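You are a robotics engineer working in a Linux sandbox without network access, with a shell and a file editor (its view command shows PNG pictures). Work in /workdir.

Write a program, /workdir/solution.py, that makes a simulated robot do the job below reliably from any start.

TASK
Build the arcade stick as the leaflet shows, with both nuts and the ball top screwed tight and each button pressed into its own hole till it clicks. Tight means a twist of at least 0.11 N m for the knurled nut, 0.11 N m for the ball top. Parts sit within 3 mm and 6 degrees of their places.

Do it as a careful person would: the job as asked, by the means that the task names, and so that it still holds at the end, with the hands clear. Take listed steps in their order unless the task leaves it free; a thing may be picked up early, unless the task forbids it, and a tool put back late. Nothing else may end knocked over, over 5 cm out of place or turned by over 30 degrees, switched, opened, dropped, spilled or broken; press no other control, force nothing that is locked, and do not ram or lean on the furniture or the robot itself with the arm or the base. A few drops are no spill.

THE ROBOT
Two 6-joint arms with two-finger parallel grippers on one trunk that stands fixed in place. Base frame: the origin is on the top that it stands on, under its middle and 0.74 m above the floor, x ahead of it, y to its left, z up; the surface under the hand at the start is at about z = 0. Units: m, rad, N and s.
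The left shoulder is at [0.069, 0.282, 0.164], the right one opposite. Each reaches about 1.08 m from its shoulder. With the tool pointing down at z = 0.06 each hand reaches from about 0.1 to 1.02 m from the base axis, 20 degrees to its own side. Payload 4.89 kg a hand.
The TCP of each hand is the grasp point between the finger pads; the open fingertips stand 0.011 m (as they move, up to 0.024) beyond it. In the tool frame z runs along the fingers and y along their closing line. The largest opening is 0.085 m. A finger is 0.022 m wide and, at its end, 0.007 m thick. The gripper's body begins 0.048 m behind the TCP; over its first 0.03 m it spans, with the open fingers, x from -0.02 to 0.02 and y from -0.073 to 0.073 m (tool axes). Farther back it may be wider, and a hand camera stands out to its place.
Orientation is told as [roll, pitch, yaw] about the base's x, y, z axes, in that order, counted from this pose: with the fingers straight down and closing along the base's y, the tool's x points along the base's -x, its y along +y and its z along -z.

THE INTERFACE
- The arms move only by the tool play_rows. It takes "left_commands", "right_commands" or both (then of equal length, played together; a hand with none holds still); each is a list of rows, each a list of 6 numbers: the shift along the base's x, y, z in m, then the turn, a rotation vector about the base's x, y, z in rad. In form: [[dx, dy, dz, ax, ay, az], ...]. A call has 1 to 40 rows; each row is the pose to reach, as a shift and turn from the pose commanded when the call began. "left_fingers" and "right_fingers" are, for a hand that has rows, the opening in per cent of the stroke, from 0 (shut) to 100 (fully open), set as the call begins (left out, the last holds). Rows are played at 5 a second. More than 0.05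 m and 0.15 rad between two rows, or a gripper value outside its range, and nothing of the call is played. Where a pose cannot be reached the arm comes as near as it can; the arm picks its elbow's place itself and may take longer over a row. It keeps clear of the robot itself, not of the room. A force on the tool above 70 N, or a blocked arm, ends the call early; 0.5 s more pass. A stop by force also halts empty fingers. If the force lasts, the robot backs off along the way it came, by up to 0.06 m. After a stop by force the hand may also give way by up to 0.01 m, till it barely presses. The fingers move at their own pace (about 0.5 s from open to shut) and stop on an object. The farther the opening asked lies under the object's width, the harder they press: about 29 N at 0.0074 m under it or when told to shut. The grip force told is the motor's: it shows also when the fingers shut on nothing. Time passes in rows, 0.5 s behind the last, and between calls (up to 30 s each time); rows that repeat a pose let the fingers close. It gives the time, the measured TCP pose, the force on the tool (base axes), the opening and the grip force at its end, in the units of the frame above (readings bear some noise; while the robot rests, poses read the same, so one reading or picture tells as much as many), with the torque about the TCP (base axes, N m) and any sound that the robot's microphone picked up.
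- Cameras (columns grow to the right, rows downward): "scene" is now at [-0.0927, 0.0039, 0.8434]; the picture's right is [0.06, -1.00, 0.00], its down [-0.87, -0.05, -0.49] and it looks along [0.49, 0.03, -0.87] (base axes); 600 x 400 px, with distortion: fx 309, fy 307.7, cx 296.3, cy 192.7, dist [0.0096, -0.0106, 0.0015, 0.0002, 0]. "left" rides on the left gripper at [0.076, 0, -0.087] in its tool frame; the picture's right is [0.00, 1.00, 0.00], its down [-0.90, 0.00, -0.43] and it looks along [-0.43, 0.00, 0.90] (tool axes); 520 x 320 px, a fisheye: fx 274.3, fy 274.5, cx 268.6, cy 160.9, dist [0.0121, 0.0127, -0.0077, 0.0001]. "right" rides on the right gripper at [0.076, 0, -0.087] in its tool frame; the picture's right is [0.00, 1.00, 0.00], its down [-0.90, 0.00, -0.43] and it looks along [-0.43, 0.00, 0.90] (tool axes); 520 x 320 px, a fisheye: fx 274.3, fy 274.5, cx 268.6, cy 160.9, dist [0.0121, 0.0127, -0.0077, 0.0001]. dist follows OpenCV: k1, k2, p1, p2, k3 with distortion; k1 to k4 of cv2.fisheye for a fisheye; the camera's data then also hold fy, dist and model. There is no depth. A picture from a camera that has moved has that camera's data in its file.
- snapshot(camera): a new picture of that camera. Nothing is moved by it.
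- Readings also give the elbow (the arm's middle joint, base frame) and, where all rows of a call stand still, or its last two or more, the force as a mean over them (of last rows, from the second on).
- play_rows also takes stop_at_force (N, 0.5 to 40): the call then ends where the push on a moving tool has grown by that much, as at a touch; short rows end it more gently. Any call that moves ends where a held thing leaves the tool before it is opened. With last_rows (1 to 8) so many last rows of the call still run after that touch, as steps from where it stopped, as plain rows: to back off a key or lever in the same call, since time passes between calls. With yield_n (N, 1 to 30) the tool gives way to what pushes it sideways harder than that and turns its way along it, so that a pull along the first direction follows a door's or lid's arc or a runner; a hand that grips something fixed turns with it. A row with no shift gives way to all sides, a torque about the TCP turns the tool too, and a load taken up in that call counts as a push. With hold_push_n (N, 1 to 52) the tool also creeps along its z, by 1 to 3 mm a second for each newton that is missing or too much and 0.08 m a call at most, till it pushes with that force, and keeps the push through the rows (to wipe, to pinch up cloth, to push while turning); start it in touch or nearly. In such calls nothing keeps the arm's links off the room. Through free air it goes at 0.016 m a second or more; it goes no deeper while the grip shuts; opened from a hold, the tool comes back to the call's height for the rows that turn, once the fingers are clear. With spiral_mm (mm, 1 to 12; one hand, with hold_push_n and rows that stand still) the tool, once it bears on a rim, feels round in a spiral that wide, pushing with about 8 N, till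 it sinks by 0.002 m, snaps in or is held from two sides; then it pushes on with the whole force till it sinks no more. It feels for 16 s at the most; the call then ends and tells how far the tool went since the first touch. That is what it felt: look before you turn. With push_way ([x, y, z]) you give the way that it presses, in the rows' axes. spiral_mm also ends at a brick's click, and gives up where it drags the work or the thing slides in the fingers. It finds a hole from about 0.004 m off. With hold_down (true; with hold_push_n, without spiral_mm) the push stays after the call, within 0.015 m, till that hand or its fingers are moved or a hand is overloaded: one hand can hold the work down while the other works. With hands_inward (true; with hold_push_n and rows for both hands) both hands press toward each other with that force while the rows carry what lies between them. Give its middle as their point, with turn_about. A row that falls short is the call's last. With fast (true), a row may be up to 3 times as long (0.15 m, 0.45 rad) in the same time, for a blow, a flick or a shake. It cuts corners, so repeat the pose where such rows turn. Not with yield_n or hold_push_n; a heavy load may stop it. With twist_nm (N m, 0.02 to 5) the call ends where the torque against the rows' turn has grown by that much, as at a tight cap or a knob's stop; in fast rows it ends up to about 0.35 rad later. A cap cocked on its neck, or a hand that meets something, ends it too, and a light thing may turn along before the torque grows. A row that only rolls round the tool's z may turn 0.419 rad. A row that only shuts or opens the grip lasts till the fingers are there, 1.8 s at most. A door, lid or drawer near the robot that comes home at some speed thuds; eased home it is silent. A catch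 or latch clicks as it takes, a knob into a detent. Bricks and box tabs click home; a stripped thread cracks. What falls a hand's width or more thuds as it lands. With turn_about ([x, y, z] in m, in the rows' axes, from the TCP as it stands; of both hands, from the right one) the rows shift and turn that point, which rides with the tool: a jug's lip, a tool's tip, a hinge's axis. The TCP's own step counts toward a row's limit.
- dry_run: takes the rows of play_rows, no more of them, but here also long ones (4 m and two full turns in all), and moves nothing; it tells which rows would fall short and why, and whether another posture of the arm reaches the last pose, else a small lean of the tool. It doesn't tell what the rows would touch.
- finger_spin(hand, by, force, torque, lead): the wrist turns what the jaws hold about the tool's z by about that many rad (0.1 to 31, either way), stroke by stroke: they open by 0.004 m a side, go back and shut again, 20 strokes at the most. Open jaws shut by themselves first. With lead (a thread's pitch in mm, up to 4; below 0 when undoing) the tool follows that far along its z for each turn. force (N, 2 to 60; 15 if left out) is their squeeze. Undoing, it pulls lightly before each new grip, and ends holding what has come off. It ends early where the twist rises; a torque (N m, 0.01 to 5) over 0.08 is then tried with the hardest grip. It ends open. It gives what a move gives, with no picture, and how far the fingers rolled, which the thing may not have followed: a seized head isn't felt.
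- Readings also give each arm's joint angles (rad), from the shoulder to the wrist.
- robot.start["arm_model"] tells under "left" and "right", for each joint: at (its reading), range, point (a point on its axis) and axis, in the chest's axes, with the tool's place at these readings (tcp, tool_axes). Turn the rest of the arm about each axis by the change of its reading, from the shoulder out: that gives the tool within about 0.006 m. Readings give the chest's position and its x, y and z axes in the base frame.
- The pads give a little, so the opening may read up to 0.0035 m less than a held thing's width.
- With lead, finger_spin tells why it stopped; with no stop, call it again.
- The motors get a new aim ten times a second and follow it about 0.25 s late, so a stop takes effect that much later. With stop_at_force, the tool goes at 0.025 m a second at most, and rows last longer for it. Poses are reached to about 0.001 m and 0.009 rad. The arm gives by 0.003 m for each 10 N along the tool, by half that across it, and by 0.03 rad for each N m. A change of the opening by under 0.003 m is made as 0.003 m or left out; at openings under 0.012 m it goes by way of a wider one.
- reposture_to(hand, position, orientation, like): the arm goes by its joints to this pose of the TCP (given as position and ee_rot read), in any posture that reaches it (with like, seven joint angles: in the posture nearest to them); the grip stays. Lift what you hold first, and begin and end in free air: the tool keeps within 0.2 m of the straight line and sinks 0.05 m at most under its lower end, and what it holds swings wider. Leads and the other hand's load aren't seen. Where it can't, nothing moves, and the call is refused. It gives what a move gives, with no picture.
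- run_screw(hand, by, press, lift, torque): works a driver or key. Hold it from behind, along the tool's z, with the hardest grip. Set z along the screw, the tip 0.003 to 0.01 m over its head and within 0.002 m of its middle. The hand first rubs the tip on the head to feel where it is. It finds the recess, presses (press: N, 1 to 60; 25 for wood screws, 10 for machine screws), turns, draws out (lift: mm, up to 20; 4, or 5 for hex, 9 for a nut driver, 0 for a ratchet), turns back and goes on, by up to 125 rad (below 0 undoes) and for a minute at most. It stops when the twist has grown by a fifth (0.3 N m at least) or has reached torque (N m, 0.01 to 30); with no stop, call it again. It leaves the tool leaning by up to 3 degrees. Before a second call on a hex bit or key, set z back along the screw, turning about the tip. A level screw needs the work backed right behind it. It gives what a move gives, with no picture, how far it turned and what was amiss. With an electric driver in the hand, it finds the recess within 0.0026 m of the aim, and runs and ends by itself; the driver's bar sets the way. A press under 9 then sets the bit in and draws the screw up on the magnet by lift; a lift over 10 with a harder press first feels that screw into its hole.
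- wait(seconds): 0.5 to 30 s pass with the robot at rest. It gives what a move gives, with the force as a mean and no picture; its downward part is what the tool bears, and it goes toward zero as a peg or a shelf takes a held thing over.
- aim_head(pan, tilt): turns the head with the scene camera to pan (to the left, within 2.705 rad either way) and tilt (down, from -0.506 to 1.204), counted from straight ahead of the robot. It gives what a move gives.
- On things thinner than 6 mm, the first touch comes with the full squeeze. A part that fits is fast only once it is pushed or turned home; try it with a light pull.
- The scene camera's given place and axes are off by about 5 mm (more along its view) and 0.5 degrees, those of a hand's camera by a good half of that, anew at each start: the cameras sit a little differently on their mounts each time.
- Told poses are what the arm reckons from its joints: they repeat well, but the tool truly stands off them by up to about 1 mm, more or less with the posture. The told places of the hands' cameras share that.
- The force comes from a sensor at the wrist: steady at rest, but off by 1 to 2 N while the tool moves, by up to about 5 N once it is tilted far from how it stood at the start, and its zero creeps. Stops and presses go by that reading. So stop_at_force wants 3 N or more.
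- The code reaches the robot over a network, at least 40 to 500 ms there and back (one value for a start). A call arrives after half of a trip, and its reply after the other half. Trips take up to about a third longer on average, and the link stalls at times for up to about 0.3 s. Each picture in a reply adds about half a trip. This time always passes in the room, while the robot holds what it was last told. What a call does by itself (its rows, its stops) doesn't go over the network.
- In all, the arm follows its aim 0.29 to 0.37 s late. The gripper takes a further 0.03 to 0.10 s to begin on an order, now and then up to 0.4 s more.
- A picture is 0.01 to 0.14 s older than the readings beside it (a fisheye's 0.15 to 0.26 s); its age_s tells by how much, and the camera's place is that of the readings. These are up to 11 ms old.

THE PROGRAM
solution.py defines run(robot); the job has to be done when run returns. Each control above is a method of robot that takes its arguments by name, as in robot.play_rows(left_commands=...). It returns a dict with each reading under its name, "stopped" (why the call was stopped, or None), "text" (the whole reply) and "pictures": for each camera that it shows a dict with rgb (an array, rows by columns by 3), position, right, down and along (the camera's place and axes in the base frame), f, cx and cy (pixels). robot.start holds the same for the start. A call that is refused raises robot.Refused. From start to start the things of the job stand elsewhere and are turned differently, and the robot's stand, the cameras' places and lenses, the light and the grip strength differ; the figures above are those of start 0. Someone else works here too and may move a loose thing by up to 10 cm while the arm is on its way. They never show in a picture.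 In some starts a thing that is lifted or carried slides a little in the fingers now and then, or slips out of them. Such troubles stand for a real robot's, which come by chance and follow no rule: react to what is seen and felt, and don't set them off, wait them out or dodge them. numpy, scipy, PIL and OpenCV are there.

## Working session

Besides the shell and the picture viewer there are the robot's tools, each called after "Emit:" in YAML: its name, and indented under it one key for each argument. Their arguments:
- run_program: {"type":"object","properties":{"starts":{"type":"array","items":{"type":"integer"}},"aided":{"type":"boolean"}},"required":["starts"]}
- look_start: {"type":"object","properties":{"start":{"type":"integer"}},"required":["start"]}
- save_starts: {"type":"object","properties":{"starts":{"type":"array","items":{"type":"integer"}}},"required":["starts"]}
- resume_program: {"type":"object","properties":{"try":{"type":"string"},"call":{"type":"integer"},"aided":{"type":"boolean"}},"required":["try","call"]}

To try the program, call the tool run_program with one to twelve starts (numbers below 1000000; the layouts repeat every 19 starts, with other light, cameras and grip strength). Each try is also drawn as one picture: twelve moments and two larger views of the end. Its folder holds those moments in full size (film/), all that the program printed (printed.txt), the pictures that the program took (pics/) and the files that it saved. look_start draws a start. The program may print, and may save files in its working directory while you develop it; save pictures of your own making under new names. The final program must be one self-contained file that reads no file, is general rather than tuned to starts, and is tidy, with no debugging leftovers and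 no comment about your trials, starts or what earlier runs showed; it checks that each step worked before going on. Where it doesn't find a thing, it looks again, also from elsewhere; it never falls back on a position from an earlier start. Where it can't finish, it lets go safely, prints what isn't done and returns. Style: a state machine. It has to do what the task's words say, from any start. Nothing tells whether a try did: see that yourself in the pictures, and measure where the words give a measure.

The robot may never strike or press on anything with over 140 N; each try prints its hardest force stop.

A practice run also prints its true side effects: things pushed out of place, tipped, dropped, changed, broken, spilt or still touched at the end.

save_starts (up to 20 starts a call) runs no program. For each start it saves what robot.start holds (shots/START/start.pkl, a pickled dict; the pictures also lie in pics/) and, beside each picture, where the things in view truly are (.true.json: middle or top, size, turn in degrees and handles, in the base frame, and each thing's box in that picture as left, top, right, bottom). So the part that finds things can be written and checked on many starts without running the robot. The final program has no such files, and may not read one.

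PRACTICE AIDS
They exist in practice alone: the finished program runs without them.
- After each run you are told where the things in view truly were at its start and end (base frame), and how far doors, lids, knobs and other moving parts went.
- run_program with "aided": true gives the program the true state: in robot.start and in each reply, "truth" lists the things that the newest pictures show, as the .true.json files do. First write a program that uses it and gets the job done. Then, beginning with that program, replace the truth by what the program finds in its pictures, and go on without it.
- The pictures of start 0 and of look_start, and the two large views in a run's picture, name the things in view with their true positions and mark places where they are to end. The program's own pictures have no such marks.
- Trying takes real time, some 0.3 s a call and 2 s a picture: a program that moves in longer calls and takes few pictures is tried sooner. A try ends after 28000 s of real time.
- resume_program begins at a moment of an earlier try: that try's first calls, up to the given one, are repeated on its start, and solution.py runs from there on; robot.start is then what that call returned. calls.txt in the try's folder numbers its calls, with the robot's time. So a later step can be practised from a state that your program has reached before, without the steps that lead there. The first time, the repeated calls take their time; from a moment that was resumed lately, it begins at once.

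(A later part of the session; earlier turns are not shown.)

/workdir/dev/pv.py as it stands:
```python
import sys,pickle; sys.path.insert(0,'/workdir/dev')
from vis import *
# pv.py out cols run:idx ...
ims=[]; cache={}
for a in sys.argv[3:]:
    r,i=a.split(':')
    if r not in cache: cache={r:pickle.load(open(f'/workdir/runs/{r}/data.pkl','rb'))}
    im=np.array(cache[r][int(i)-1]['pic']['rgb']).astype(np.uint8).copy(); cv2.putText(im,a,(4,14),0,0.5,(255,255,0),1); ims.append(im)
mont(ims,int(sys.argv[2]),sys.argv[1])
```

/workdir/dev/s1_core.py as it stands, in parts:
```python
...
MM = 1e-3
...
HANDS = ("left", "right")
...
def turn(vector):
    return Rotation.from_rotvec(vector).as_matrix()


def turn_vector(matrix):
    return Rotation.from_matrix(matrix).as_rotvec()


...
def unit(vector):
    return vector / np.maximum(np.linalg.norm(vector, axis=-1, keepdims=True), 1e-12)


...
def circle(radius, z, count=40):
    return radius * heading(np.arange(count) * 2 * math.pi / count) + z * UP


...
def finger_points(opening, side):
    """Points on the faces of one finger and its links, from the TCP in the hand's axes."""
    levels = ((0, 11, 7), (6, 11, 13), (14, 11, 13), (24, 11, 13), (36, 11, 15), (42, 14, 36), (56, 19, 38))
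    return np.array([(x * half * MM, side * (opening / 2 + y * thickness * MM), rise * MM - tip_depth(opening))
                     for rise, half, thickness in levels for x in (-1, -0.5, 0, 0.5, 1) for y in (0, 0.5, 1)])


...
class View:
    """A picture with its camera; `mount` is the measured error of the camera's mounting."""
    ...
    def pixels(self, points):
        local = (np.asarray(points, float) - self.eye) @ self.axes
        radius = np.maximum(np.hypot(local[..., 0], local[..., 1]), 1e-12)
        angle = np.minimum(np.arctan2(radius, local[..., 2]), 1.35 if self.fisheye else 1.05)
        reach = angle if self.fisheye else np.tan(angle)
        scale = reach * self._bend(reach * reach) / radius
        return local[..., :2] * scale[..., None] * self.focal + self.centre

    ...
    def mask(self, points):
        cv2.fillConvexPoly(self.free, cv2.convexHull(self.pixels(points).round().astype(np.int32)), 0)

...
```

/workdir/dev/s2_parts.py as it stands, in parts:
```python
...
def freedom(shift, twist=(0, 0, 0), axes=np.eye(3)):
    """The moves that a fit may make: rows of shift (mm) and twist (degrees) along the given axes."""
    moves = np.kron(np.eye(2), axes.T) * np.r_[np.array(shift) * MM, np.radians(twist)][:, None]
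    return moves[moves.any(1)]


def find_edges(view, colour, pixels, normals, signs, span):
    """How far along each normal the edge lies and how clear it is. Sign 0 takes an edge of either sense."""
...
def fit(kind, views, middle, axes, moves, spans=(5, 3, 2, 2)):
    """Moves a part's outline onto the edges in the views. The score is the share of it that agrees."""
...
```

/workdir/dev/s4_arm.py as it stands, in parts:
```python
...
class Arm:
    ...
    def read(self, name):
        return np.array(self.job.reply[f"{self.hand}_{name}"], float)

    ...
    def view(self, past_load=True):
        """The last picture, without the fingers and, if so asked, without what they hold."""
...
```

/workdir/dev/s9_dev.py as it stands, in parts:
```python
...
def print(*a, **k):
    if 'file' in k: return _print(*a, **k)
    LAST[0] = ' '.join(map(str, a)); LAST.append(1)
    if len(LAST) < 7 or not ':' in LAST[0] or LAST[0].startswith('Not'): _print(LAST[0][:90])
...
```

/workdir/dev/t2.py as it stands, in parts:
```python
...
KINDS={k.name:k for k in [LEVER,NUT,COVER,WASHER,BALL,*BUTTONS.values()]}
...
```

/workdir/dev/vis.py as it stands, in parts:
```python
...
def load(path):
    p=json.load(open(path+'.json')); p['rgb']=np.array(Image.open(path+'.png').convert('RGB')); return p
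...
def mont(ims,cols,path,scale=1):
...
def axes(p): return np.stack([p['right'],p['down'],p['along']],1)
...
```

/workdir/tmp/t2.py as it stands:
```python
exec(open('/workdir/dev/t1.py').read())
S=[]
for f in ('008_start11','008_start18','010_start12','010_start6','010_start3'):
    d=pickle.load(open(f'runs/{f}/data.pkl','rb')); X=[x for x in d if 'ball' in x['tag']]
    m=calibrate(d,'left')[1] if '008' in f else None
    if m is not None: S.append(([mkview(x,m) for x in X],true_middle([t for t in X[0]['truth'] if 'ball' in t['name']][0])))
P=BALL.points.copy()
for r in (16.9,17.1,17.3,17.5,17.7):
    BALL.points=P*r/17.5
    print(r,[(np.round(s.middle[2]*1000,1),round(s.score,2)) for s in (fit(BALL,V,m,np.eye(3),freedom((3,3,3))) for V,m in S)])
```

```bash
cd /workdir; cat dev/t2.py; cat dev/vis.py | head -40; python3 dev/pv.py a.png 3 017_start1903:10 017_start1903:11 017_start1903:12 017_start1903:13 017_start1903:22 017_start1903:23 017_start1903:38 017_start1903:46 017_start1903:104
```

```text
import sys,pickle,time,glob; sys.path.insert(0,'/workdir/dev')
exec(''.join(open(f'/workdir/dev/{n}.py').read() for n in ('s1_core','s2_parts','s3_room','s4_arm','s5_plan','s6_job')))
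from vis import mont
np.set_printoptions(precision=1, suppress=True, linewidth=200)
exec(open('/workdir/dev/t1.py').read().split("from vis import mont")[1])
KINDS={k.name:k for k in [LEVER,NUT,COVER,WASHER,BALL,*BUTTONS.values()]}
BASES=[np.array([0.06,0.42,0.164]),np.array([0.06,-0.42,0.164])]
def room_of(x):
    return Room(Sighting(TRAY,*x['tray'],1.0),x['case'],BASES)
def V(x):
    v=mkview(x,x['mount'])
    return v
def truths(x,kind): return [t for t in x['truth'] or [] if kind_of(t) is kind and ('button' in t['name'])==('button' in kind.name)]
import numpy as np, cv2, pickle, json
from PIL import Image
def project(p, P):
    P=np.asarray(P,float); d=P-np.array(p['position'])
    x=d@np.array(p['right']); y=d@np.array(p['down']); z=d@np.array(p['along'])
    k=p['dist']
    if p['model']=='fisheye':
        r=np.hypot(x,y); th=np.arctan2(r,z); t2=th*th
        td=th*(1+t2*(k[0]+t2*(k[1]+t2*(k[2]+t2*k[3]))))
        s=td/np.maximum(r,1e-12); a=x*s; b=y*s
    else:
        a=x/z;b=y/z;r2=a*a+b*b; f=1+r2*(k[0]+r2*(k[1]+r2*k[4]))
        a,b=a*f+2*k[2]*a*b+k[3]*(r2+2*a*a), b*f+k[2]*(r2+2*b*b)+2*k[3]*a*b
    return np.stack([p['f']*a+p['cx'],p['fy']*b+p['cy']],-1)
def load(path):
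    p=json.load(open(path+'.json')); p['rgb']=np.array(Image.open(path+'.png').convert('RGB')); return p
def warp(p,o,u,v,W,H,s):
    j,i=np.meshgrid(np.arange(W)-W/2,np.arange(H)-H/2)
    P=np.array(o)+j[...,None]*s*np.array(u)+i[...,None]*s*np.array(v)
    uv=project(p,P).astype(np.float32)
    return cv2.remap(p['rgb'],uv[...,0],uv[...,1],cv2.INTER_CUBIC)
def mont(ims,cols,path,scale=1):
    ims=[cv2.resize(i,None,fx=scale,fy=scale,interpolation=cv2.INTER_CUBIC) if scale!=1 else i for i in ims]
    h=max(i.shape[0] for i in ims); w=max(i.shape[1] for i in ims)
    rows=(len(ims)+cols-1)//cols
    M=np.zeros((rows*h,cols*w,3),np.uint8)
    for k,i in enumerate(ims):
        if i.ndim==2: i=np.dstack([i]*3)
        M[(k//cols)*h:(k//cols)*h+i.shape[0],(k%cols)*w:(k%cols)*w+i.shape[1]]=i
    Image.fromarray(M).save(path)
from scipy.spatial.transform import Rotation as Rot
def rays(p,uv):
    uv=np.asarray(uv,float)
    a=(uv[...,0]-p['cx'])/p['f']; b=(uv[...,1]-p['cy'])/p['fy']; td=np.hypot(a,b); th=td.copy(); k=p['dist']
    for _ in range(8):
        t2=th*th; th=td/(1+t2*(k[0]+t2*(k[1]+t2*(k[2]+t2*k[3]))))
    s=np.sin(th)/np.maximum(td,1e-9)
    return np.stack([a*s,b*s,np.cos(th)],-1)
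def axes(p): return np.stack([p['right'],p['down'],p['along']],1)
def corr(p,c):
```

View /workdir/a.png

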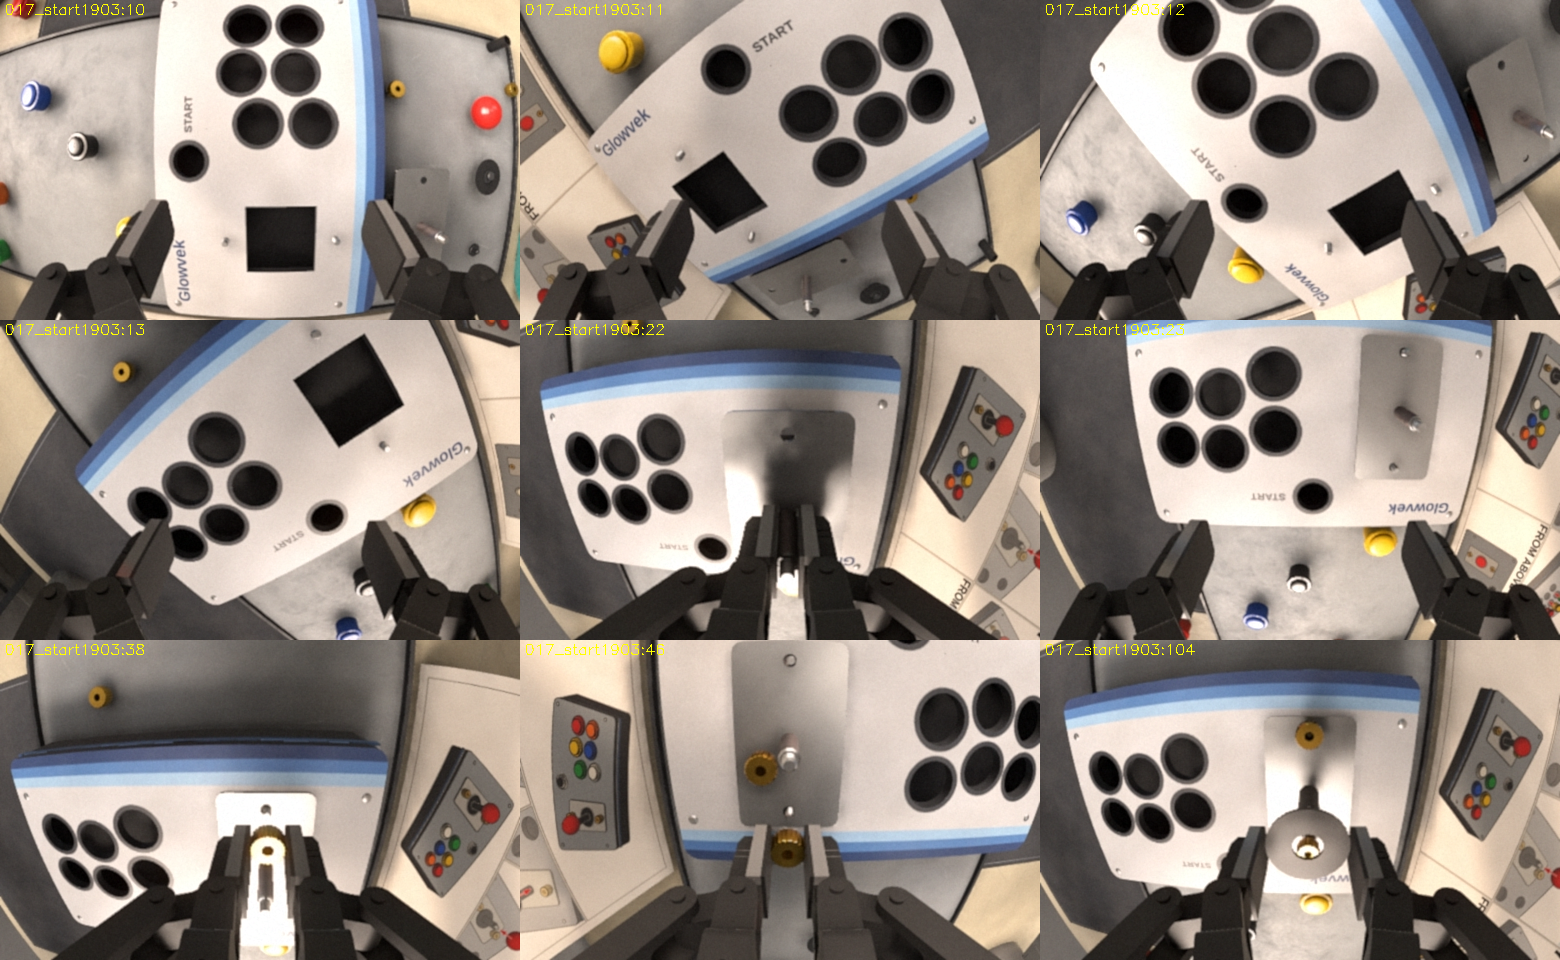

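```bash
cd /workdir; cat > /tmp/u1.py <<'EOF'
exec(open('/workdir/dev/t2.py').read())
import os
for r in sorted(glob.glob('/workdir/runs/01[37]_*')):
    D=pickle.load(open(r+'/data.pkl','rb')); out={'left':[],'right':[]}
    for i,x in enumerate(D):
        if x['tag']!='carry' or not x['held']: continue
        h,pos,att,mid,ax=x['held'][0]; kind=KINDS[x['kind']]
        v=View(x['pic'],x['mount'])
        for side in (1,-1): v.mask(pos+finger_points(x['w'],side)@att.T)
        s=fit(kind,[v],pos+att@mid,att@ax,freedom((3,3,0),axes=att),(8,4,2,2))
        d=(s.middle-pos)@att-mid
        if s.score>0.35: out[h].append('%s(%.1f,%.1f)'%(kind.name[:3],d[0]/MM,d[1]/MM))
    print(os.path.basename(r)[4:],'L',' '.join(out['left'][:6]),'| R',' '.join(out['right'][:4]))
EOF
python3 /tmp/u1.py; grep -h "the left: \|the right: " runs/01[37]*/log.txt | wc -l; grep "the left: \|the right: " runs/01[37]*/log.txt | cut -c6-90
```

```text
start10 L lev(0.3,-0.1) knu(0.8,-0.4) knu(0.3,-0.1) sha(0.2,0.1) dus(0.1,0.0) bal(-0.3,-0.3) | R red(-0.3,0.1) yel(-0.3,0.2) gre(-0.5,-0.2) sta(-0.0,-0.1)
start11 L lev(-0.1,0.4) knu(0.4,0.3) knu(0.1,0.3) sha(0.1,0.9) sha(1.0,0.3) dus(0.4,0.7) | R red(-0.6,0.2) yel(-0.2,0.2) gre(-0.6,-0.1) sta(0.2,-0.2)
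start12 L lev(-0.6,0.4) knu(-0.2,0.1) knu(0.1,-0.1) sha(0.0,0.5) dus(-0.2,0.2) | R 
start13 L lev(0.5,0.1) knu(1.0,-0.1) knu(1.0,-0.0) knu(0.5,0.0) knu(1.1,0.2) knu(0.9,0.0) | R 
start14 L lev(-0.4,0.3) knu(0.6,0.4) knu(-0.6,0.4) sha(0.2,0.6) dus(0.5,0.6) bal(0.9,0.2) | R red(-0.6,-0.3) yel(-0.4,-0.1) gre(-1.1,-0.5) sta(-0.4,-0.3)
start15 L lev(-0.1,0.6) knu(0.4,0.7) knu(1.1,0.4) sha(0.5,0.6) dus(0.9,0.8) bal(-0.2,0.4) | R red(-0.8,-1.5) yel(-0.8,-0.8) gre(-0.4,-1.5) sta(0.1,-1.2)
start16 L lev(-0.4,0.4) knu(0.3,0.5) knu(0.1,0.5) sha(-0.1,0.3) sha(-0.1,0.3) dus(-0.0,0.4) | R red(0.2,-0.3) yel(-0.1,-0.1) gre(-0.4,-0.2) sta(0.1,-0.1)
start17 L lev(-0.4,-0.2) knu(-0.3,-0.1) knu(0.6,-0.7) sha(0.1,-0.2) dus(0.1,-0.4) bal(0.2,-0.4) | R red(-0.2,1.5) yel(-0.3,0.9) gre(0.3,0.6) sta(0.8,0.6)
start18 L lev(-0.1,0.0) knu(0.1,-0.5) knu(0.2,-0.0) | R 
start2 L lev(-0.5,-0.3) knu(0.4,-0.7) knu(-0.4,-0.7) sha(-0.6,-0.3) dus(0.6,-0.8) bal(0.5,-0.6) | R red(0.0,1.4) yel(-0.6,0.8) gre(0.5,1.3) sta(0.2,0.9)
start5 L lev(-0.2,0.1) knu(0.2,-0.1) knu(-0.1,-0.2) sha(0.4,-0.2) dus(0.2,-0.0) bal(-0.0,-0.3) | R red(0.1,0.7) yel(0.1,0.4) gre(-0.1,0.5) sta(0.7,0.2)
start6 L lev(-0.4,0.1) knu(-0.5,0.1) knu(1.1,0.1) sha(-0.0,0.3) dus(0.2,0.4) bal(-0.1,0.1) | R red(0.1,1.0) yel(0.0,0.7) gre(0.4,0.8) sta(0.7,0.8)
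start1900 L lev(0.1,0.8) knu(0.3,0.9) knu(-0.1,1.1) knu(-0.3,1.1) sha(-0.0,0.7) dus(-0.4,0.9) | R red(-0.1,-1.1) yel(-0.4,-1.1) gre(-0.7,-1.4) ora(-1.3,-0.7)
start1901 L lev(-0.5,0.4) knu(-0.2,0.7) knu(-0.1,0.7) sha(0.4,0.7) dus(0.1,0.5) bal(-0.5,0.2) | R red(-0.1,0.1)
start1903 L lev(-0.7,0.5) lev(0.6,0.4) lev(-1.1,0.7) knu(0.4,-0.6) sha(-0.4,0.8) dus(-0.7,0.6) | R 
start1904 L lev(0.2,-0.5) knu(0.9,-0.4) knu(0.2,-0.4) sha(0.5,-0.1) dus(0.4,-0.1) bal(0.5,0.7) | R red(-0.7,-0.3) yel(-1.6,-0.7) gre(-0.5,-0.6) sta(-0.2,-0.4)
start1907 L lev(-0.2,0.1) knu(0.4,0.2) knu(1.0,0.4) sha(0.4,0.2) dus(0.2,0.4) bal(-0.2,0.5) | R red(0.1,-0.4) yel(-0.4,-0.2) gre(-0.3,-0.2) sta(0.4,-0.2)
start1908 L lev(-0.4,0.2) knu(0.2,0.5) knu(0.3,0.1) sha(0.7,0.4) dus(3.2,0.3) bal(0.6,-0.4) | R red(-0.3,-0.4) yel(-0.5,-0.4) gre(-0.2,-0.4) sta(-0.3,-0.4)
start1909 L lev(-0.1,-0.2) knu(0.7,-0.0) knu(0.3,-0.3) sha(0.5,0.0) dus(0.4,0.0) bal(1.1,-0.4) | R red(-0.4,-0.1) yel(0.0,0.9) gre(0.5,0.2) sta(0.7,0.2)
start1911 L lev(0.0,0.1) knu(0.5,0.1) knu(0.2,0.1) sha(0.2,-0.0) dus(1.1,-0.1) bal(0.7,-0.3) | R red(-0.2,0.6) yel(0.6,0.3) gre(-0.1,0.1) sta(0.6,0.2)
start1912 L lev(0.3,-0.2) knu(-0.0,0.2) knu(0.3,0.0) sha(-0.1,0.4) dus(0.2,0.4) | R red(0.1,-0.3) yel(-0.2,-0.5) gre(0.1,0.3) sta(0.1,-0.2)
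start1913 L lev(-0.1,-0.5) knu(0.3,-0.3) knu(0.2,-0.0) sha(0.5,-0.7) dus(0.1,0.1) bal(0.4,-0.0) | R red(-0.0,-0.8) yel(-0.5,-0.9) gre(-0.5,-0.7) sta(0.2,-0.9)
start1915 L lev(-0.2,0.1) knu(0.0,0.3) knu(0.5,0.4) sha(0.8,0.2) dus(0.2,0.4) bal(-0.0,-0.2) | R red(0.4,-0.2) yel(0.4,0.1) gre(-0.3,-0.8) sta(-0.2,-0.5)
start1918 L lev(0.4,0.2) knu(0.3,0.7) sha(0.6,0.5) dus(-0.0,0.5) bal(0.3,0.2) | R 
24
013_start12/log.txt:    the left: [-0.0028, -0.0002, 0.0002]; row 5 (left hand): sank
013_start15/log.txt:    the right: [0.0, 0.0002, -0.0141]; row 5 (right hand): sank/h
013_start17/log.txt:    the left: [-0.0006, 0.0006, -0.0001]; row 5 (left hand): sank
013_start2/log.txt:    the left: [-0.0001, 0.0013, 0.0001]; row 5 (left hand): sank/h
013_start5/log.txt:    the right: [-0.0005, -0.0004, -0.0146]; row 5 (right hand): sa
013_start6/log.txt:    the right: [-0.0004, -0.001, 0.0002]; row 5 (right hand): sank
017_start1900/log.txt:    the left: [-0.0013, -0.0004, 0.0]; row 5 (left hand): sank/
017_start1900/log.txt:    the left: [-0.0021, 0.0011, 0.0006] z 89.8 w 15.6 F [2.8 5.
017_start1900/log.txt:    the left: [-0.0004, 0.0004, -0.0276]; row 5 (left hand): sa
017_start1901/log.txt:    the left: [0.0011, 0.0, -0.0001]; row 5 (left hand): sank/h
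017_start1903/log.txt:    the left: [-0.0013, 0.0, -0.0001]; row 5 (left hand): sank/
017_start1903/log.txt:    the left: [-0.0007, 0.0007, -0.027]; row 5 (left hand): san
017_start1903/log.txt:    the left: [-0.0011, 0.0012, -0.001] z 80.6 w 8.8 F [ 3.1 -1
017_start1903/log.txt:    the left: [0.0001, -0.0016, -0.0322]; row 5 (left hand): sa
017_start1903/log.txt:    the left: [0.0005, 0.0022, -0.0042]; row 5 (left hand): san
017_start1904/log.txt:    the left: [0.0002, 0.0014, -0.0005]; row 5 (left hand): san
017_start1907/log.txt:    the left: [-0.0004, 0.0004, -0.0305]; row 5 (left hand): sa
017_start1908/log.txt:    the left: [-0.0004, -0.0003, -0.0304]; row 5 (left hand): s
017_start1909/log.txt:    the left: [0.0002, 0.0002, -0.0305]; row 5 (left hand): san
017_start1909/log.txt:    the left: [0.0007, 0.0018, -0.0272]; row 5 (left hand): san
017_start1909/log.txt:    the right: [-0.0004, 0.0001, -0.0141]; row 5 (right hand): 
017_start1912/log.txt:    the left: [-0.0002, 0.0001, -0.0305]; row 5 (left hand): sa
017_start1915/log.txt:    the left: [-0.0021, 0.0, 0.0008] z 89.4 w 15.2 F [ 2.5  1.5
017_start1915/log.txt:    the left: [-0.0005, -0.0013, -0.0268]; row 5 (left hand): s
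```

```bash
cd /workdir; cat > /tmp/u2.py <<'EOF'
exec(open('/workdir/dev/t2.py').read())
D=pickle.load(open('/workdir/runs/013_start12/data.pkl','rb'))
x=D[21]; print(x['tag'],x['truth'][:2])
ims=[]
for r,i in (('017_start1903',10),('017_start1900',10),('017_start1915',11),('017_start1908',12)):
    x=pickle.load(open('/workdir/runs/%s/data.pkl'%r,'rb'))[i-1]
    v=View(x['pic'],x['mount']); im=np.array(x['pic']['rgb'])
    c=np.hstack([im[170:300,100:200],im[170:300,340:440]]); ims.append(cv2.resize(c,None,fx=4,fy=4,interpolation=cv2.INTER_CUBIC))
mont(ims,2,'a.png')
EOF
python3 /tmp/u2.py
```

```text
find [{'name': 'arcade stick case', 'centre': [0.37, 0.0, 0.034], 'size': [0.26, 0.17, 0.057], 'yaw': -90.0, 'tilt': 0, 'foot_top_z': [0.005, 0.062]}, {'name': 'lever unit', 'centre': [0.459, 0.253, 0.041], 'size': [0.056, 0.1, 0.073], 'yaw': 99.0, 'tilt': 0, 'foot_top_z': [0.005, 0.078]}]
```

View /workdir/a.png

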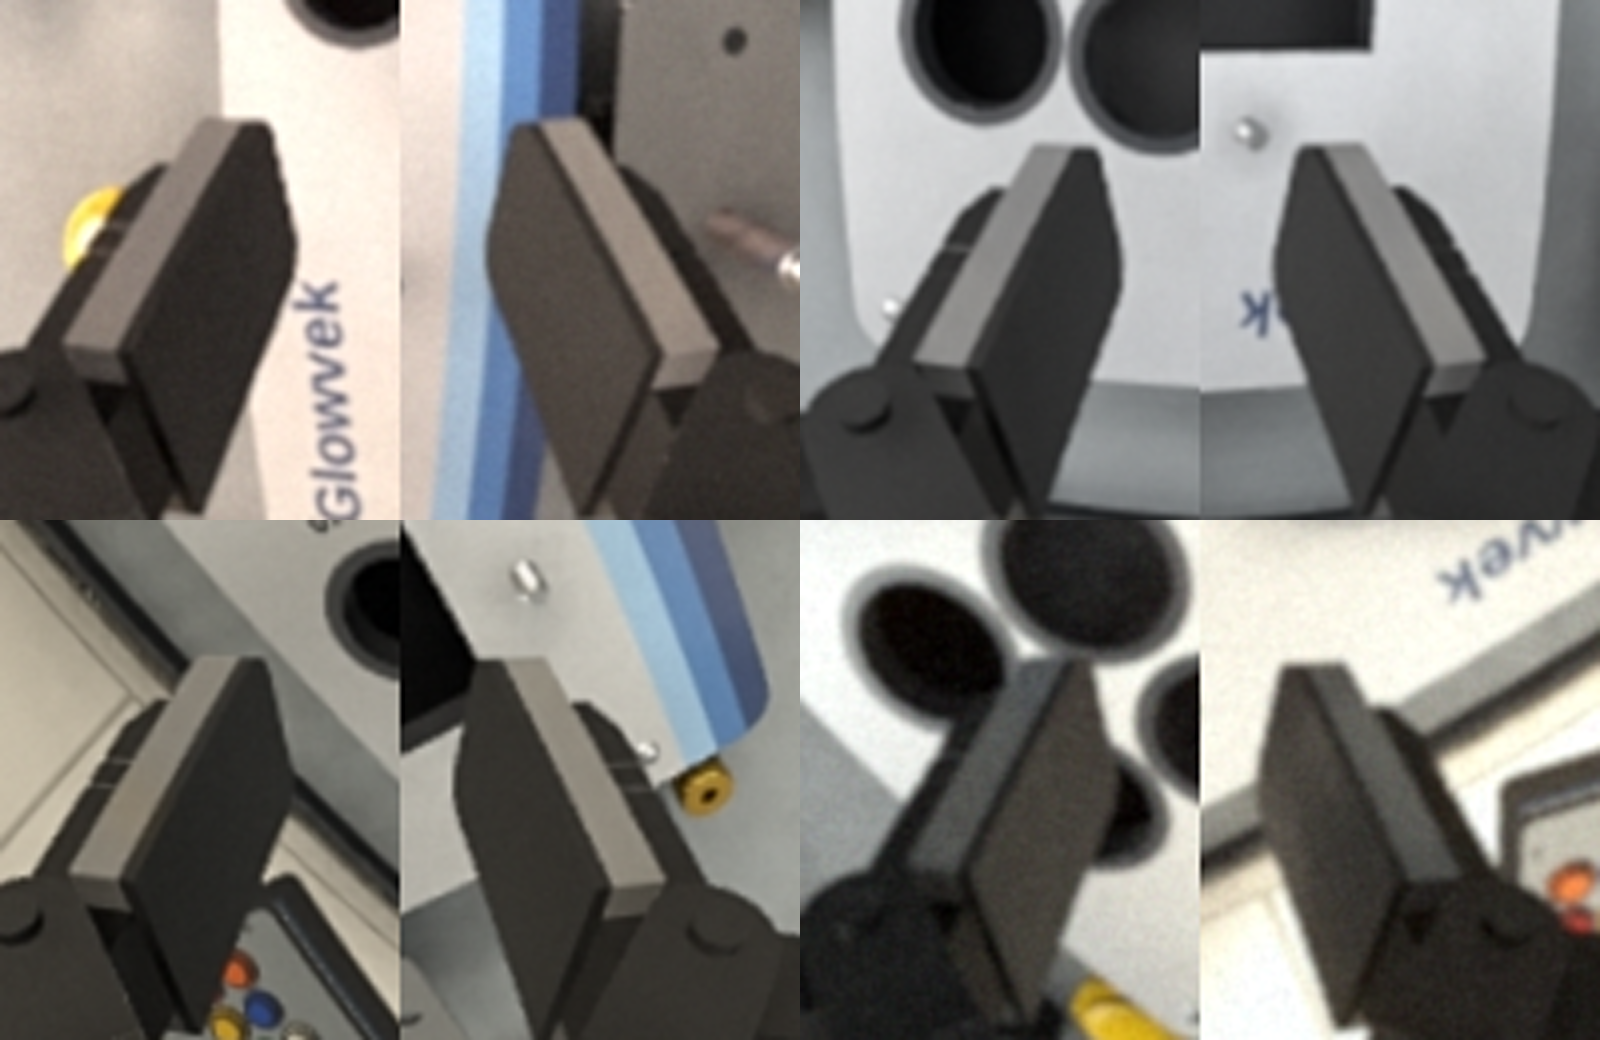

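```bash
cd /workdir; cat > /tmp/u3.py <<'EOF'
exec(open('/workdir/dev/t2.py').read())
import os
class Pads:
    colour='black'
    def __init__(s,near=-11,far=11,tip=-10.9,y=42.5,y2=42.5):
        s.edges=np.array([[(near,44,tip),(near,48,tip)],[(-7,y,tip),(7,y,tip)],[(far,y2,tip+5),(far,y2,tip+20)]])*MM
    def outline(s,view,middle,axes):
        P=[];Nn=[]
        for side in (1,-1):
            inside=view.pixels(middle+axes@(np.array([0,side*43,-3])*MM))
            for e in s.edges:
                pts=middle+(np.linspace(*e,8)*[1,side,1])@axes.T; px=view.pixels(pts)
                n=unit(px[-1]-px[0])[::-1]*[1,-1]; n*=np.sign((px[4]-inside)@n)
                P.append(pts);Nn.append(np.tile(n,(8,1)))
        return np.vstack(P),np.vstack(Nn),np.ones(48)
def comp(D,h,tags=('calibrate','survey')):
    X=[x for x in D if x['hand']==h and x['tag'] in tags]; m=[x['mount'] for x in X if x['mount'] is not None][0]
    return X,m
if __name__=='__main__':
  E=[];R=[]
  for r in sorted(glob.glob('/workdir/runs/01[37]_*')):
    D=pickle.load(open(r+'/data.pkl','rb')); line=os.path.basename(r)[4:]
    for h in HANDS:
        X,m=comp(D,h); es=[]
        for sub in (X[:4],X[4:]):
            x=sub[-1]; v=View(x['pic'],m); v.rgb=np.max([np.asarray(y['pic']['rgb'],np.float32) for y in sub],0)
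            K=Pads(); s=fit(K,[v],x['pos'],x['att'],freedom((3,3,3),axes=x['att']),(6,4,2,2))
            es.append((s.middle-x['pos'])@x['att']/MM); line+=' %s %s %.2f'%(h[0],es[-1],s.score)
        p,n,sg=K.outline(v,s.middle,s.axes); miss,cl=find_edges(v,'black',v.pixels(p),n,sg,2); R.append(miss); E.append(es)
    print(line)
  E=np.array(E); np.set_printoptions(precision=2); print(E.mean(0),E.std(0),(E[:,0]-E[:,1]).std(0)); print(np.median(R,0).reshape(6,8))
EOF
python3 /tmp/u3.py
```

```text
start10 l [1.6 0.3 0.9] 0.59 l [ 1.2 -0.4  0.9] 0.58 r [ 1.8 -0.   0.4] 0.49 r [0.9 0.2 0.2] 0.45
start11 l [1.  0.2 1. ] 0.49 l [2.4 0.3 0.8] 0.57 r [1.  0.9 1.3] 0.59 r [0.4 0.2 1.4] 0.59
start12 l [ 2.  -0.5  0.7] 0.62 l [1.4 0.1 0.5] 0.60 r [ 2.  -0.3  0.7] 0.61 r [1.9 0.8 0.5] 0.52
start13 l [1.5 0.5 0.9] 0.53 l [ 1.2 -0.4  0.8] 0.57 r [2.2 0.2 0.4] 0.49 r [1.2 0.8 0.9] 0.51
start14 l [1.2 0.2 0.8] 0.50 l [2.4 0.5 1.1] 0.50 r [1.1 0.5 0.6] 0.58 r [ 1.2 -0.1  0.6] 0.49
start15 l [ 1.6 -0.4  1.1] 0.51 l [2.2 0.9 1.4] 0.52 r [0.3 0.6 0.4] 0.54 r [ 0.5 -0.7  0.5] 0.58
start16 l [ 2.2 -0.5  0.2] 0.61 l [1.6 0.4 0.5] 0.60 r [ 1.  -0.7  0.9] 0.55 r [1.6 0.2 1.1] 0.53
start17 l [ 2.2 -0.2  0.8] 0.50 l [ 1.7 -0.3  0.5] 0.49 r [ 2.1 -0.4  0.8] 0.58 r [1.2 0.9 1. ] 0.49
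start18 l [ 2.4 -0.2  0.5] 0.55 l [ 1.9 -0.2  0.3] 0.56 r [ 1.5 -0.6  1. ] 0.60 r [2.2 0.9 1.2] 0.55
start2 l [2.4 0.1 0.4] 0.58 l [ 2.3 -0.4  0.5] 0.57 r [2.  0.2 1.1] 0.56 r [0.4 0.5 0.3] 0.58
start5 l [1.9 0.4 0.4] 0.53 l [ 2.6 -0.2  0.7] 0.60 r [1.8 0.3 0.1] 0.51 r [0.5 0.4 0.4] 0.51
start6 l [1.7 0.6 0.5] 0.56 l [ 2.  -0.1  0.5] 0.56 r [2.3 0.1 0.8] 0.48 r [0.7 0.7 0.5] 0.47
start1900 l [1.  0.  0.4] 0.52 l [1.8 0.9 0.7] 0.48 r [0.9 0.2 0.4] 0.48 r [ 2.  -0.7  0.3] 0.49
start1901 l [ 0.4 -0.1  1.4] 0.50 l [0.9 0.6 1.1] 0.44 r [1.5 0.7 0.7] 0.60 r [ 2.1 -0.1 -0. ] 0.50
start1903 l [1.8 0.4 1. ] 0.55 l [ 2.7 -0.1  0.9] 0.57 r [1.  0.9 0.9] 0.45 r [ 0.8 -0.3  0.6] 0.51
start1904 l [ 2.1 -0.2  0.7] 0.53 l [2.  0.1 0.5] 0.58 r [ 1.  -0.8  0.7] 0.55 r [2.2 0.2 1. ] 0.52
start1907 l [1.7 0.1 0.7] 0.53 l [1.6 0.1 0.6] 0.55 r [ 1.4 -0.7  0.9] 0.60 r [1.8 0.5 1.1] 0.49
start1908 l [ 0.6 -0.8  0.6] 0.44 l [1.2 0.3 0.3] 0.54 r [ 0.7 -0.3  0.9] 0.53 r [1.8 0.2 0.7] 0.51
start1909 l [1.6 0.4 0.3] 0.59 l [ 1.5 -0.1  0.4] 0.59 r [ 2.3 -0.6  0.9] 0.61 r [2.2 0.4 1.3] 0.53
start1911 l [ 2.4 -0.1  0.9] 0.50 l [2.1 0.1 0.9] 0.57 r [ 2.4 -0.5  0.5] 0.56 r [1.5 0.8 0.9] 0.54
start1912 l [1.4 0.5 1.1] 0.57 l [2.4 0.3 1.6] 0.49 r [1.1 0.9 1.2] 0.51 r [ 0.8 -0.4  0.9] 0.54
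start1913 l [ 1.5 -0.4  1. ] 0.61 l [1.7 0.3 1. ] 0.59 r [ 0.5 -0.3  0.8] 0.49 r [ 2.1 -0.6  1. ] 0.44
start1915 l [ 2.  -0.4  0.3] 0.62 l [1.8 0.2 0.5] 0.57 r [ 0.5 -0.5 -0.2] 0.60 r [1.6 0.2 0.4] 0.62
start1918 l [1.5 0.1 1.4] 0.52 l [1.  0.5 1.2] 0.52 r [ 1.5 -0.4  0.5] 0.60 r [2.2 0.4 0.3] 0.49
[[ 1.54 -0.02  0.73]
 [ 1.61  0.18  0.74]] [[0.59 0.47 0.33]
 [0.61 0.43 0.36]] [0.78 0.77 0.3 ]
[[-0.41 -0.42 -0.46 -0.44 -0.13  0.13  0.19  0.21]
 [ 0.21  0.24  0.3   0.29  0.2   0.19  0.06 -0.53]
 [-2.   -2.   -2.04 -2.19 -2.15 -2.33 -2.44 -2.49]
 [-0.76 -0.97 -0.85 -1.06 -0.76 -0.24 -0.17 -0.23]
 [ 0.19  0.29  0.28  0.26  0.32  0.28  0.2  -0.35]
 [-1.59 -1.65 -1.84 -1.71 -1.67 -1.66 -1.54 -1.71]]
```

```bash
cd /workdir; cat > /tmp/u4.py <<'EOF'
__name__='x'
exec(open('/tmp/u3.py').read())
np.set_printoptions(precision=2)
D=pickle.load(open('/workdir/runs/017_start1900/data.pkl','rb'))
X,m=comp(D,'left')
for x in X: print((np.array(x['pic']['position'])-x['pos'])@x['att']/MM, x['w'], turn_vector(View(x['pic']).axes.T@x['att'])*1000)
ims=[]
for sub in (X[:4],X[4:]):
    x=sub[-1]; v=View(x['pic'],m); v.rgb=np.max([np.asarray(y['pic']['rgb'],np.float32) for y in sub],0)
    K=Pads(); p,n,sg=K.outline(v,x['pos'],x['att']); px=v.pixels(p); S=7
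    im=cv2.resize(v.rgb.astype(np.uint8),None,fx=S,fy=S,interpolation=cv2.INTER_CUBIC)
    for q in px: cv2.circle(im,tuple(((q+0.5)*S).astype(int)),2,(255,0,0),-1)
    ims.append(np.hstack([im[190*S:300*S,130*S:190*S],im[190*S:300*S,350*S:405*S]]))
mont(ims,2,'a.png')
EOF
python3 /tmp/u4.py
```

```text
[-75.85   0.67  86.2 ] 0.0852 [-1974.42 -1974.52  -447.06]
[-75.79   0.02  86.27] 0.0852 [-1973.8  -1973.68  -446.57]
[-76.41   0.7   86.01] 0.0852 [-1976.47 -1975.83  -448.71]
[-76.79  -0.16  85.91] 0.0852 [-1977.01 -1975.41  -445.33]
[-76.     0.51  85.97] 0.0852 [-1974.72 -1974.22  -447.48]
[-76.22   0.7   85.88] 0.0852 [-1973.75 -1972.93  -448.61]
[-75.93   0.79  86.05] 0.0852 [-1975.84 -1971.79  -448.4 ]
[-75.85   0.53  85.95] 0.0852 [-1973.98 -1975.38  -446.8 ]
[-76.12   0.61  86.06] 0.0852 [-1974.48 -1975.42  -447.71]
```

```bash
cd /workdir; cat > /tmp/u5.py <<'EOF'
exec(open('/workdir/dev/t2.py').read())
np.set_printoptions(precision=2)
for r in ('017_start1903','017_start1900'):
    D=pickle.load(open('/workdir/runs/%s/data.pkl'%r,'rb'))
    X=[x for x in D if x['hand']=='left'][:(42 if '03' in r else 22)]
    R0=View(X[0]['pic']).axes.T@X[0]['att']
    for x in X:
        d=(np.array(x['pic']['position'])-x['pos'])@x['att']/MM
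        print(x['tag'][:5],'yaw %4.0f'%math.degrees(math.atan2(x['att'][1,0],x['att'][0,0])),np.round(x['pos']/MM).astype(int),d-[-76,0,86],'base',x['att']@(d-[-76,0,86]),turn_vector(R0.T@View(x['pic']).axes.T@x['att'])*1000)
print({k:v for k,v in x['pic'].items() if k!='rgb'})
EOF
python3 /tmp/u5.py
```

```text
calib yaw   -0 [388  20 140] [ 0.37 -0.27  0.23] base [ 0.43 -0.27  0.07] [ 0. -0. -0.]
calib yaw   57 [362  28 130] [-0.32 -0.22 -0.05] base [ 0.01 -0.39 -0.05] [ 0.25 -0.96  0.7 ]
calib yaw  -34 [365  10 110] [0.36 0.27 0.4 ] base [0.45 0.02 0.4 ] [-0.38  0.62 -0.43]
calib yaw -126 [350  15 130] [-0.47  0.35  0.15] base [0.56 0.18 0.15] [-1.84 -1.72  0.17]
surve yaw   -0 [489  92 201] [0.2  0.19 0.01] base [ 0.2   0.19 -0.03] [-1.13 -0.13  0.22]
surve yaw    0 [490 291 199] [ 0.26 -0.13  0.14] base [ 0.27 -0.13  0.11] [0.91 0.56 0.62]
surve yaw    0 [349 311 199] [ 0.1  -0.04  0.58] base [ 0.3  -0.04  0.51] [-0.27  1.43  2.06]
surve yaw   -0 [309 281 200] [ 0.5  -0.1   0.59] base [ 0.77 -0.1   0.06] [-0.26 -0.27  1.15]
surve yaw    0 [309  91 200] [ 0.36  0.01 -0.09] base [ 0.31  0.01 -0.2 ] [-1.64 -0.58  1.76]
find yaw    0 [445 201 135] [ 0.1  -0.21  0.2 ] base [ 0.1  -0.21  0.2 ] [-0.27  0.65  0.43]
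find yaw    0 [446 100 135] [-0.2  -0.11  0.  ] base [-0.2  -0.11  0.  ] [0.18 1.05 0.34]
find yaw    0 [421 150 125] [-0.2  -0.21 -0.1 ] base [-0.2  -0.21 -0.1 ] [0.14 0.94 0.53]
carry yaw  -89 [422  29 133] [-0.13  0.46  0.35] base [0.46 0.14 0.35] [-2.64 -1.23  1.51]
verif yaw  -89 [360 -10 150] [-0.29  0.8   0.1 ] base [0.8 0.3 0.1] [-2.    0.06  0.03]
carry yaw  -89 [422  29 133] [-0.2  0.3  0. ] base [0.3 0.2 0. ] [-1.81  0.19  0.36]
set_d yaw  -15 [456 182 121] [0.22 0.07 0.17] base [0.23 0.01 0.17] [-0.37  0.09  1.12]
find yaw  -15 [493 223 138] [0.11 0.48 0.18] base [0.23 0.43 0.18] [-1.49  1.51  0.85]
find yaw  -15 [467 127 139] [0.   0.07 0.43] base [0.02 0.07 0.43] [-0.5  -0.06  1.16]
find yaw  -15 [456 182 128] [0.12 0.05 0.07] base [0.13 0.01 0.07] [0.03 0.19 0.98]
carry yaw  -89 [423  29 131] [-0.54  0.6   0.4 ] base [0.6  0.55 0.4 ] [-2.35  0.53  3.35]
verif yaw  -90 [360  -9 151] [-0.13  0.31 -0.05] base [ 0.31  0.13 -0.05] [-1.76 -1.38  0.03]
find yaw  -90 [333 248  92] [-0.09  0.41  0.27] base [0.41 0.01 0.28] [-2.37  0.39  0.4 ]
find yaw  -90 [233 248  92] [-0.06  0.21  0.17] base [0.21 0.01 0.18] [-2.21  0.79  0.4 ]
find yaw  -90 [283 275  90] [-0.22  0.41  0.02] base [0.41 0.21 0.08] [-2.    0.59  0.54]
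set_d yaw  -15 [442 176  93] [0.38 0.34 0.07] base [0.46 0.23 0.08] [-0.06 -0.08  1.08]
find yaw  -10 [471 224 101] [ 0.08 -0.15  0.37] base [ 0.05 -0.16  0.37] [-1.33 -0.65 -0.42]
find yaw  -10 [454 125 101] [ 0.28 -0.11  0.27] base [ 0.25 -0.16  0.27] [-1.67 -0.14 -0.45]
find yaw  -10 [438 178  92] [ 0.28  0.06 -0.1 ] base [ 0.28  0.01 -0.1 ] [-1.46  0.2   0.54]
carry yaw  -89 [421  69 110] [-0.4   0.43  0.3 ] base [0.42 0.4  0.3 ] [-3.43 -0.67  0.09]
verif yaw  -89 [360  -9 150] [-0.43  0.6   0.35] base [0.6  0.43 0.35] [-2.1  -0.92  0.29]
verif yaw   90 [360  51 150] [-0.44 -0.2   0.02] base [ 0.21 -0.43  0.02] [-0.05 -0.68  0.26]
verif yaw  -89 [361  -9 190] [-0.14  0.42  0.1 ] base [0.42 0.15 0.1 ] [-2.34  0.55 -0.17]
verif yaw   91 [360  51 190] [-0.61 -0.49  0.5 ] base [ 0.5 -0.6  0.5] [-0.98 -0.21 -0.27]
find yaw   90 [251 160 103] [-0.33 -0.48  0.15] base [ 0.48 -0.33  0.15] [-0.85 -2.11 -0.61]
find yaw   90 [351 160 103] [-0.03 -0.81  0.35] base [ 0.81 -0.03  0.35] [ 0.42 -2.16 -0.36]
find yaw   90 [300 136  94] [-0.63 -0.41 -0.05] base [ 0.41 -0.63 -0.05] [ 0.77 -2.38 -0.54]
carry yaw   91 [422  69 108] [-0.31 -0.39  0.2 ] base [ 0.4 -0.3  0.2] [-0.72 -0.59  0.22]
verif yaw  -89 [360  -9 150] [-0.13  0.27  0.35] base [0.27 0.13 0.35] [-2.93  0.55 -0.25]
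searc yaw   -0 [411 -50 200] [ 0.32 -0.03  0.14] base [ 0.33 -0.03  0.11] [-0.77  0.72  1.09]
searc yaw   -0 [341  10 200] [ 0.27 -0.1   0.11] base [ 0.3  -0.1   0.01] [-0.97 -0.38  2.  ]
searc yaw    0 [ 471 -110  200] [-0.07 -0.17 -0.15] base [-0.07 -0.17 -0.15] [-1.65  1.17  0.63]
searc yaw    0 [491  90 200] [-0.01 -0.19  0.06] base [-0.   -0.19  0.06] [-0.37  0.41  0.77]
calib yaw    0 [394   0 140] [0.15 0.67 0.2 ] base [0.22 0.67 0.13] [-0. -0.  0.]
calib yaw   57 [370   9 130] [0.21 0.02 0.27] base [0.1  0.19 0.27] [0.89 0.61 0.32]
calib yaw  -34 [372  -4 110] [-0.41  0.7   0.01] base [0.06 0.81 0.  ] [-2.49 -1.19 -0.18]
calib yaw -126 [359  -8 130] [-0.79 -0.16 -0.09] base [ 0.33  0.73 -0.1 ] [-0.69 -2.55  0.71]
surve yaw   -0 [482 142 200] [ 0.    0.51 -0.03] base [-0.    0.51 -0.03] [-0.3   0.16  0.24]
surve yaw   -0 [482 342 199] [-0.22  0.7  -0.12] base [-0.23  0.7  -0.09] [-0.01  1.83  0.47]
surve yaw    0 [342 362 200] [0.07 0.79 0.05] base [0.08 0.79 0.03] [-0.66  1.23  1.96]
surve yaw    0 [302 332 201] [ 0.15  0.53 -0.05] base [ 0.07  0.53 -0.14] [ 0.11 -0.33 -0.63]
surve yaw    0 [302 142 200] [-0.12  0.61  0.06] base [-0.09  0.61  0.1 ] [-0.7  -0.27 -0.58]
find yaw  -18 [471 255 134] [-0.33  0.72  0.  ] base [-0.1   0.79  0.  ] [-0.28 -0.12  0.13]
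find yaw  -18 [440 159 134] [-0.21  0.66 -0.  ] base [ 0.    0.69 -0.  ] [-0.06  0.19  0.2 ]
find yaw  -18 [431 214 125] [-0.12  0.37 -0.3 ] base [ 0.    0.39 -0.3 ] [-0.69 -0.05  0.25]
carry yaw   -0 [356  63 132] [-0.11  0.42  0.  ] base [-0.1   0.42  0.  ] [-1.79  0.75  0.24]
verif yaw   -0 [394   0 150] [-0.19  0.47  0.12] base [-0.19  0.47  0.12] [-0.81 -0.27 -0.3 ]
find yaw  -20 [289 223 103] [-0.32  0.52  0.17] base [-0.12  0.6   0.17] [-1.11  0.53  0.01]
find yaw  -20 [257 130 103] [-0.58  0.64 -0.03] base [-0.32  0.8  -0.03] [-0.94  0.94 -0.3 ]
find yaw  -20 [250 185  93] [-0.52  0.62 -0.12] base [-0.28  0.76 -0.12] [-1.6   1.16 -0.55]
carry yaw   -0 [316  63 108] [-0.03  0.52 -0.25] base [-0.03  0.52 -0.25] [-0.81 -0.23 -0.19]
verif yaw   -0 [393   2 150] [-0.1   0.41 -0.  ] base [-0.1   0.41  0.  ] [-0.18  1.32 -0.45]
find yaw   -0 [275 307 102] [-0.2   0.71  0.2 ] base [-0.2   0.71  0.2 ] [-0.39  1.14 -0.19]
find yaw   -0 [274 207 102] [-0.    0.71 -0.3 ] base [ 0.    0.71 -0.3 ] [-0.34  1.46 -0.24]
find yaw    0 [250 257  93] [ 0.07  0.33 -0.15] base [ 0.07  0.33 -0.15] [-0.82 -0.16  0.03]
{'position': array([0.17, 0.26, 0.18]), 'right': array([-0.01,  1.  ,  0.  ]), 'down': array([0.9 , 0.01, 0.43]), 'along': array([ 0.43,  0.  , -0.9 ]), 'f': 274.3, 'cx': 268.6, 'cy': 160.9, 'fy': 274.5, 'dist': array([ 0.01,  0.01, -0.01,  0.  ]), 'model': 'fisheye', 'age_s': 0.22}
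```

```bash
cd /workdir; cat > /tmp/u6.py <<'EOF'
__name__='x'
exec(open('/tmp/u3.py').read())
# nominal camera transform
T=[];RR=[];B={}
runs=sorted(glob.glob('/workdir/runs/01[37]_*'))
S={}
for r in runs:
    D=pickle.load(open(r+'/data.pkl','rb'))
    for h in HANDS:
        X=[x for x in D if x['hand']==h]
        A=np.vstack([np.hstack([x['att'],np.eye(3)]) for x in X]); b=np.concatenate([np.array(x['pic']['position'])-x['pos'] for x in X])
        sol=np.linalg.lstsq(A,b,rcond=None)[0]; T.append(sol/MM)
        RR.append(Rotation.from_matrix([x['att'].T@View(x['pic']).axes for x in X]).mean().as_rotvec())
        Xc,m=comp(D,h)
        S[(os.path.basename(r),h)]=dict(m=m,pic=Xc[0]['pic'],rgb=[np.max([y['pic']['rgb'] for y in sub],0) for sub in (Xc[:4],Xc[4:])],all=[y['pic']['rgb'] for y in Xc],
            poses=[(x['pos'],x['att'],np.array(x['pic']['position']),View(x['pic']).axes,x['tag']) for x in X])
T=np.array(T); np.set_printoptions(precision=3); print(T.mean(0),T.std(0)); print(np.mean(RR,0),np.std(RR,0)); print(turn(np.mean(RR,0)))
pickle.dump(S,open('/tmp/S.pkl','wb'))
EOF
python3 /tmp/u6.py
```

```text
[-76.31   -0.009  86.694   0.004   0.047  -0.164] [0.048 0.044 0.091 0.415 0.427 0.428]
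[1.975 1.975 0.447] [0.001 0.001 0.001]
[[-0.     0.903  0.43 ]
 [ 1.    -0.     0.   ]
 [ 0.     0.43  -0.903]]
```

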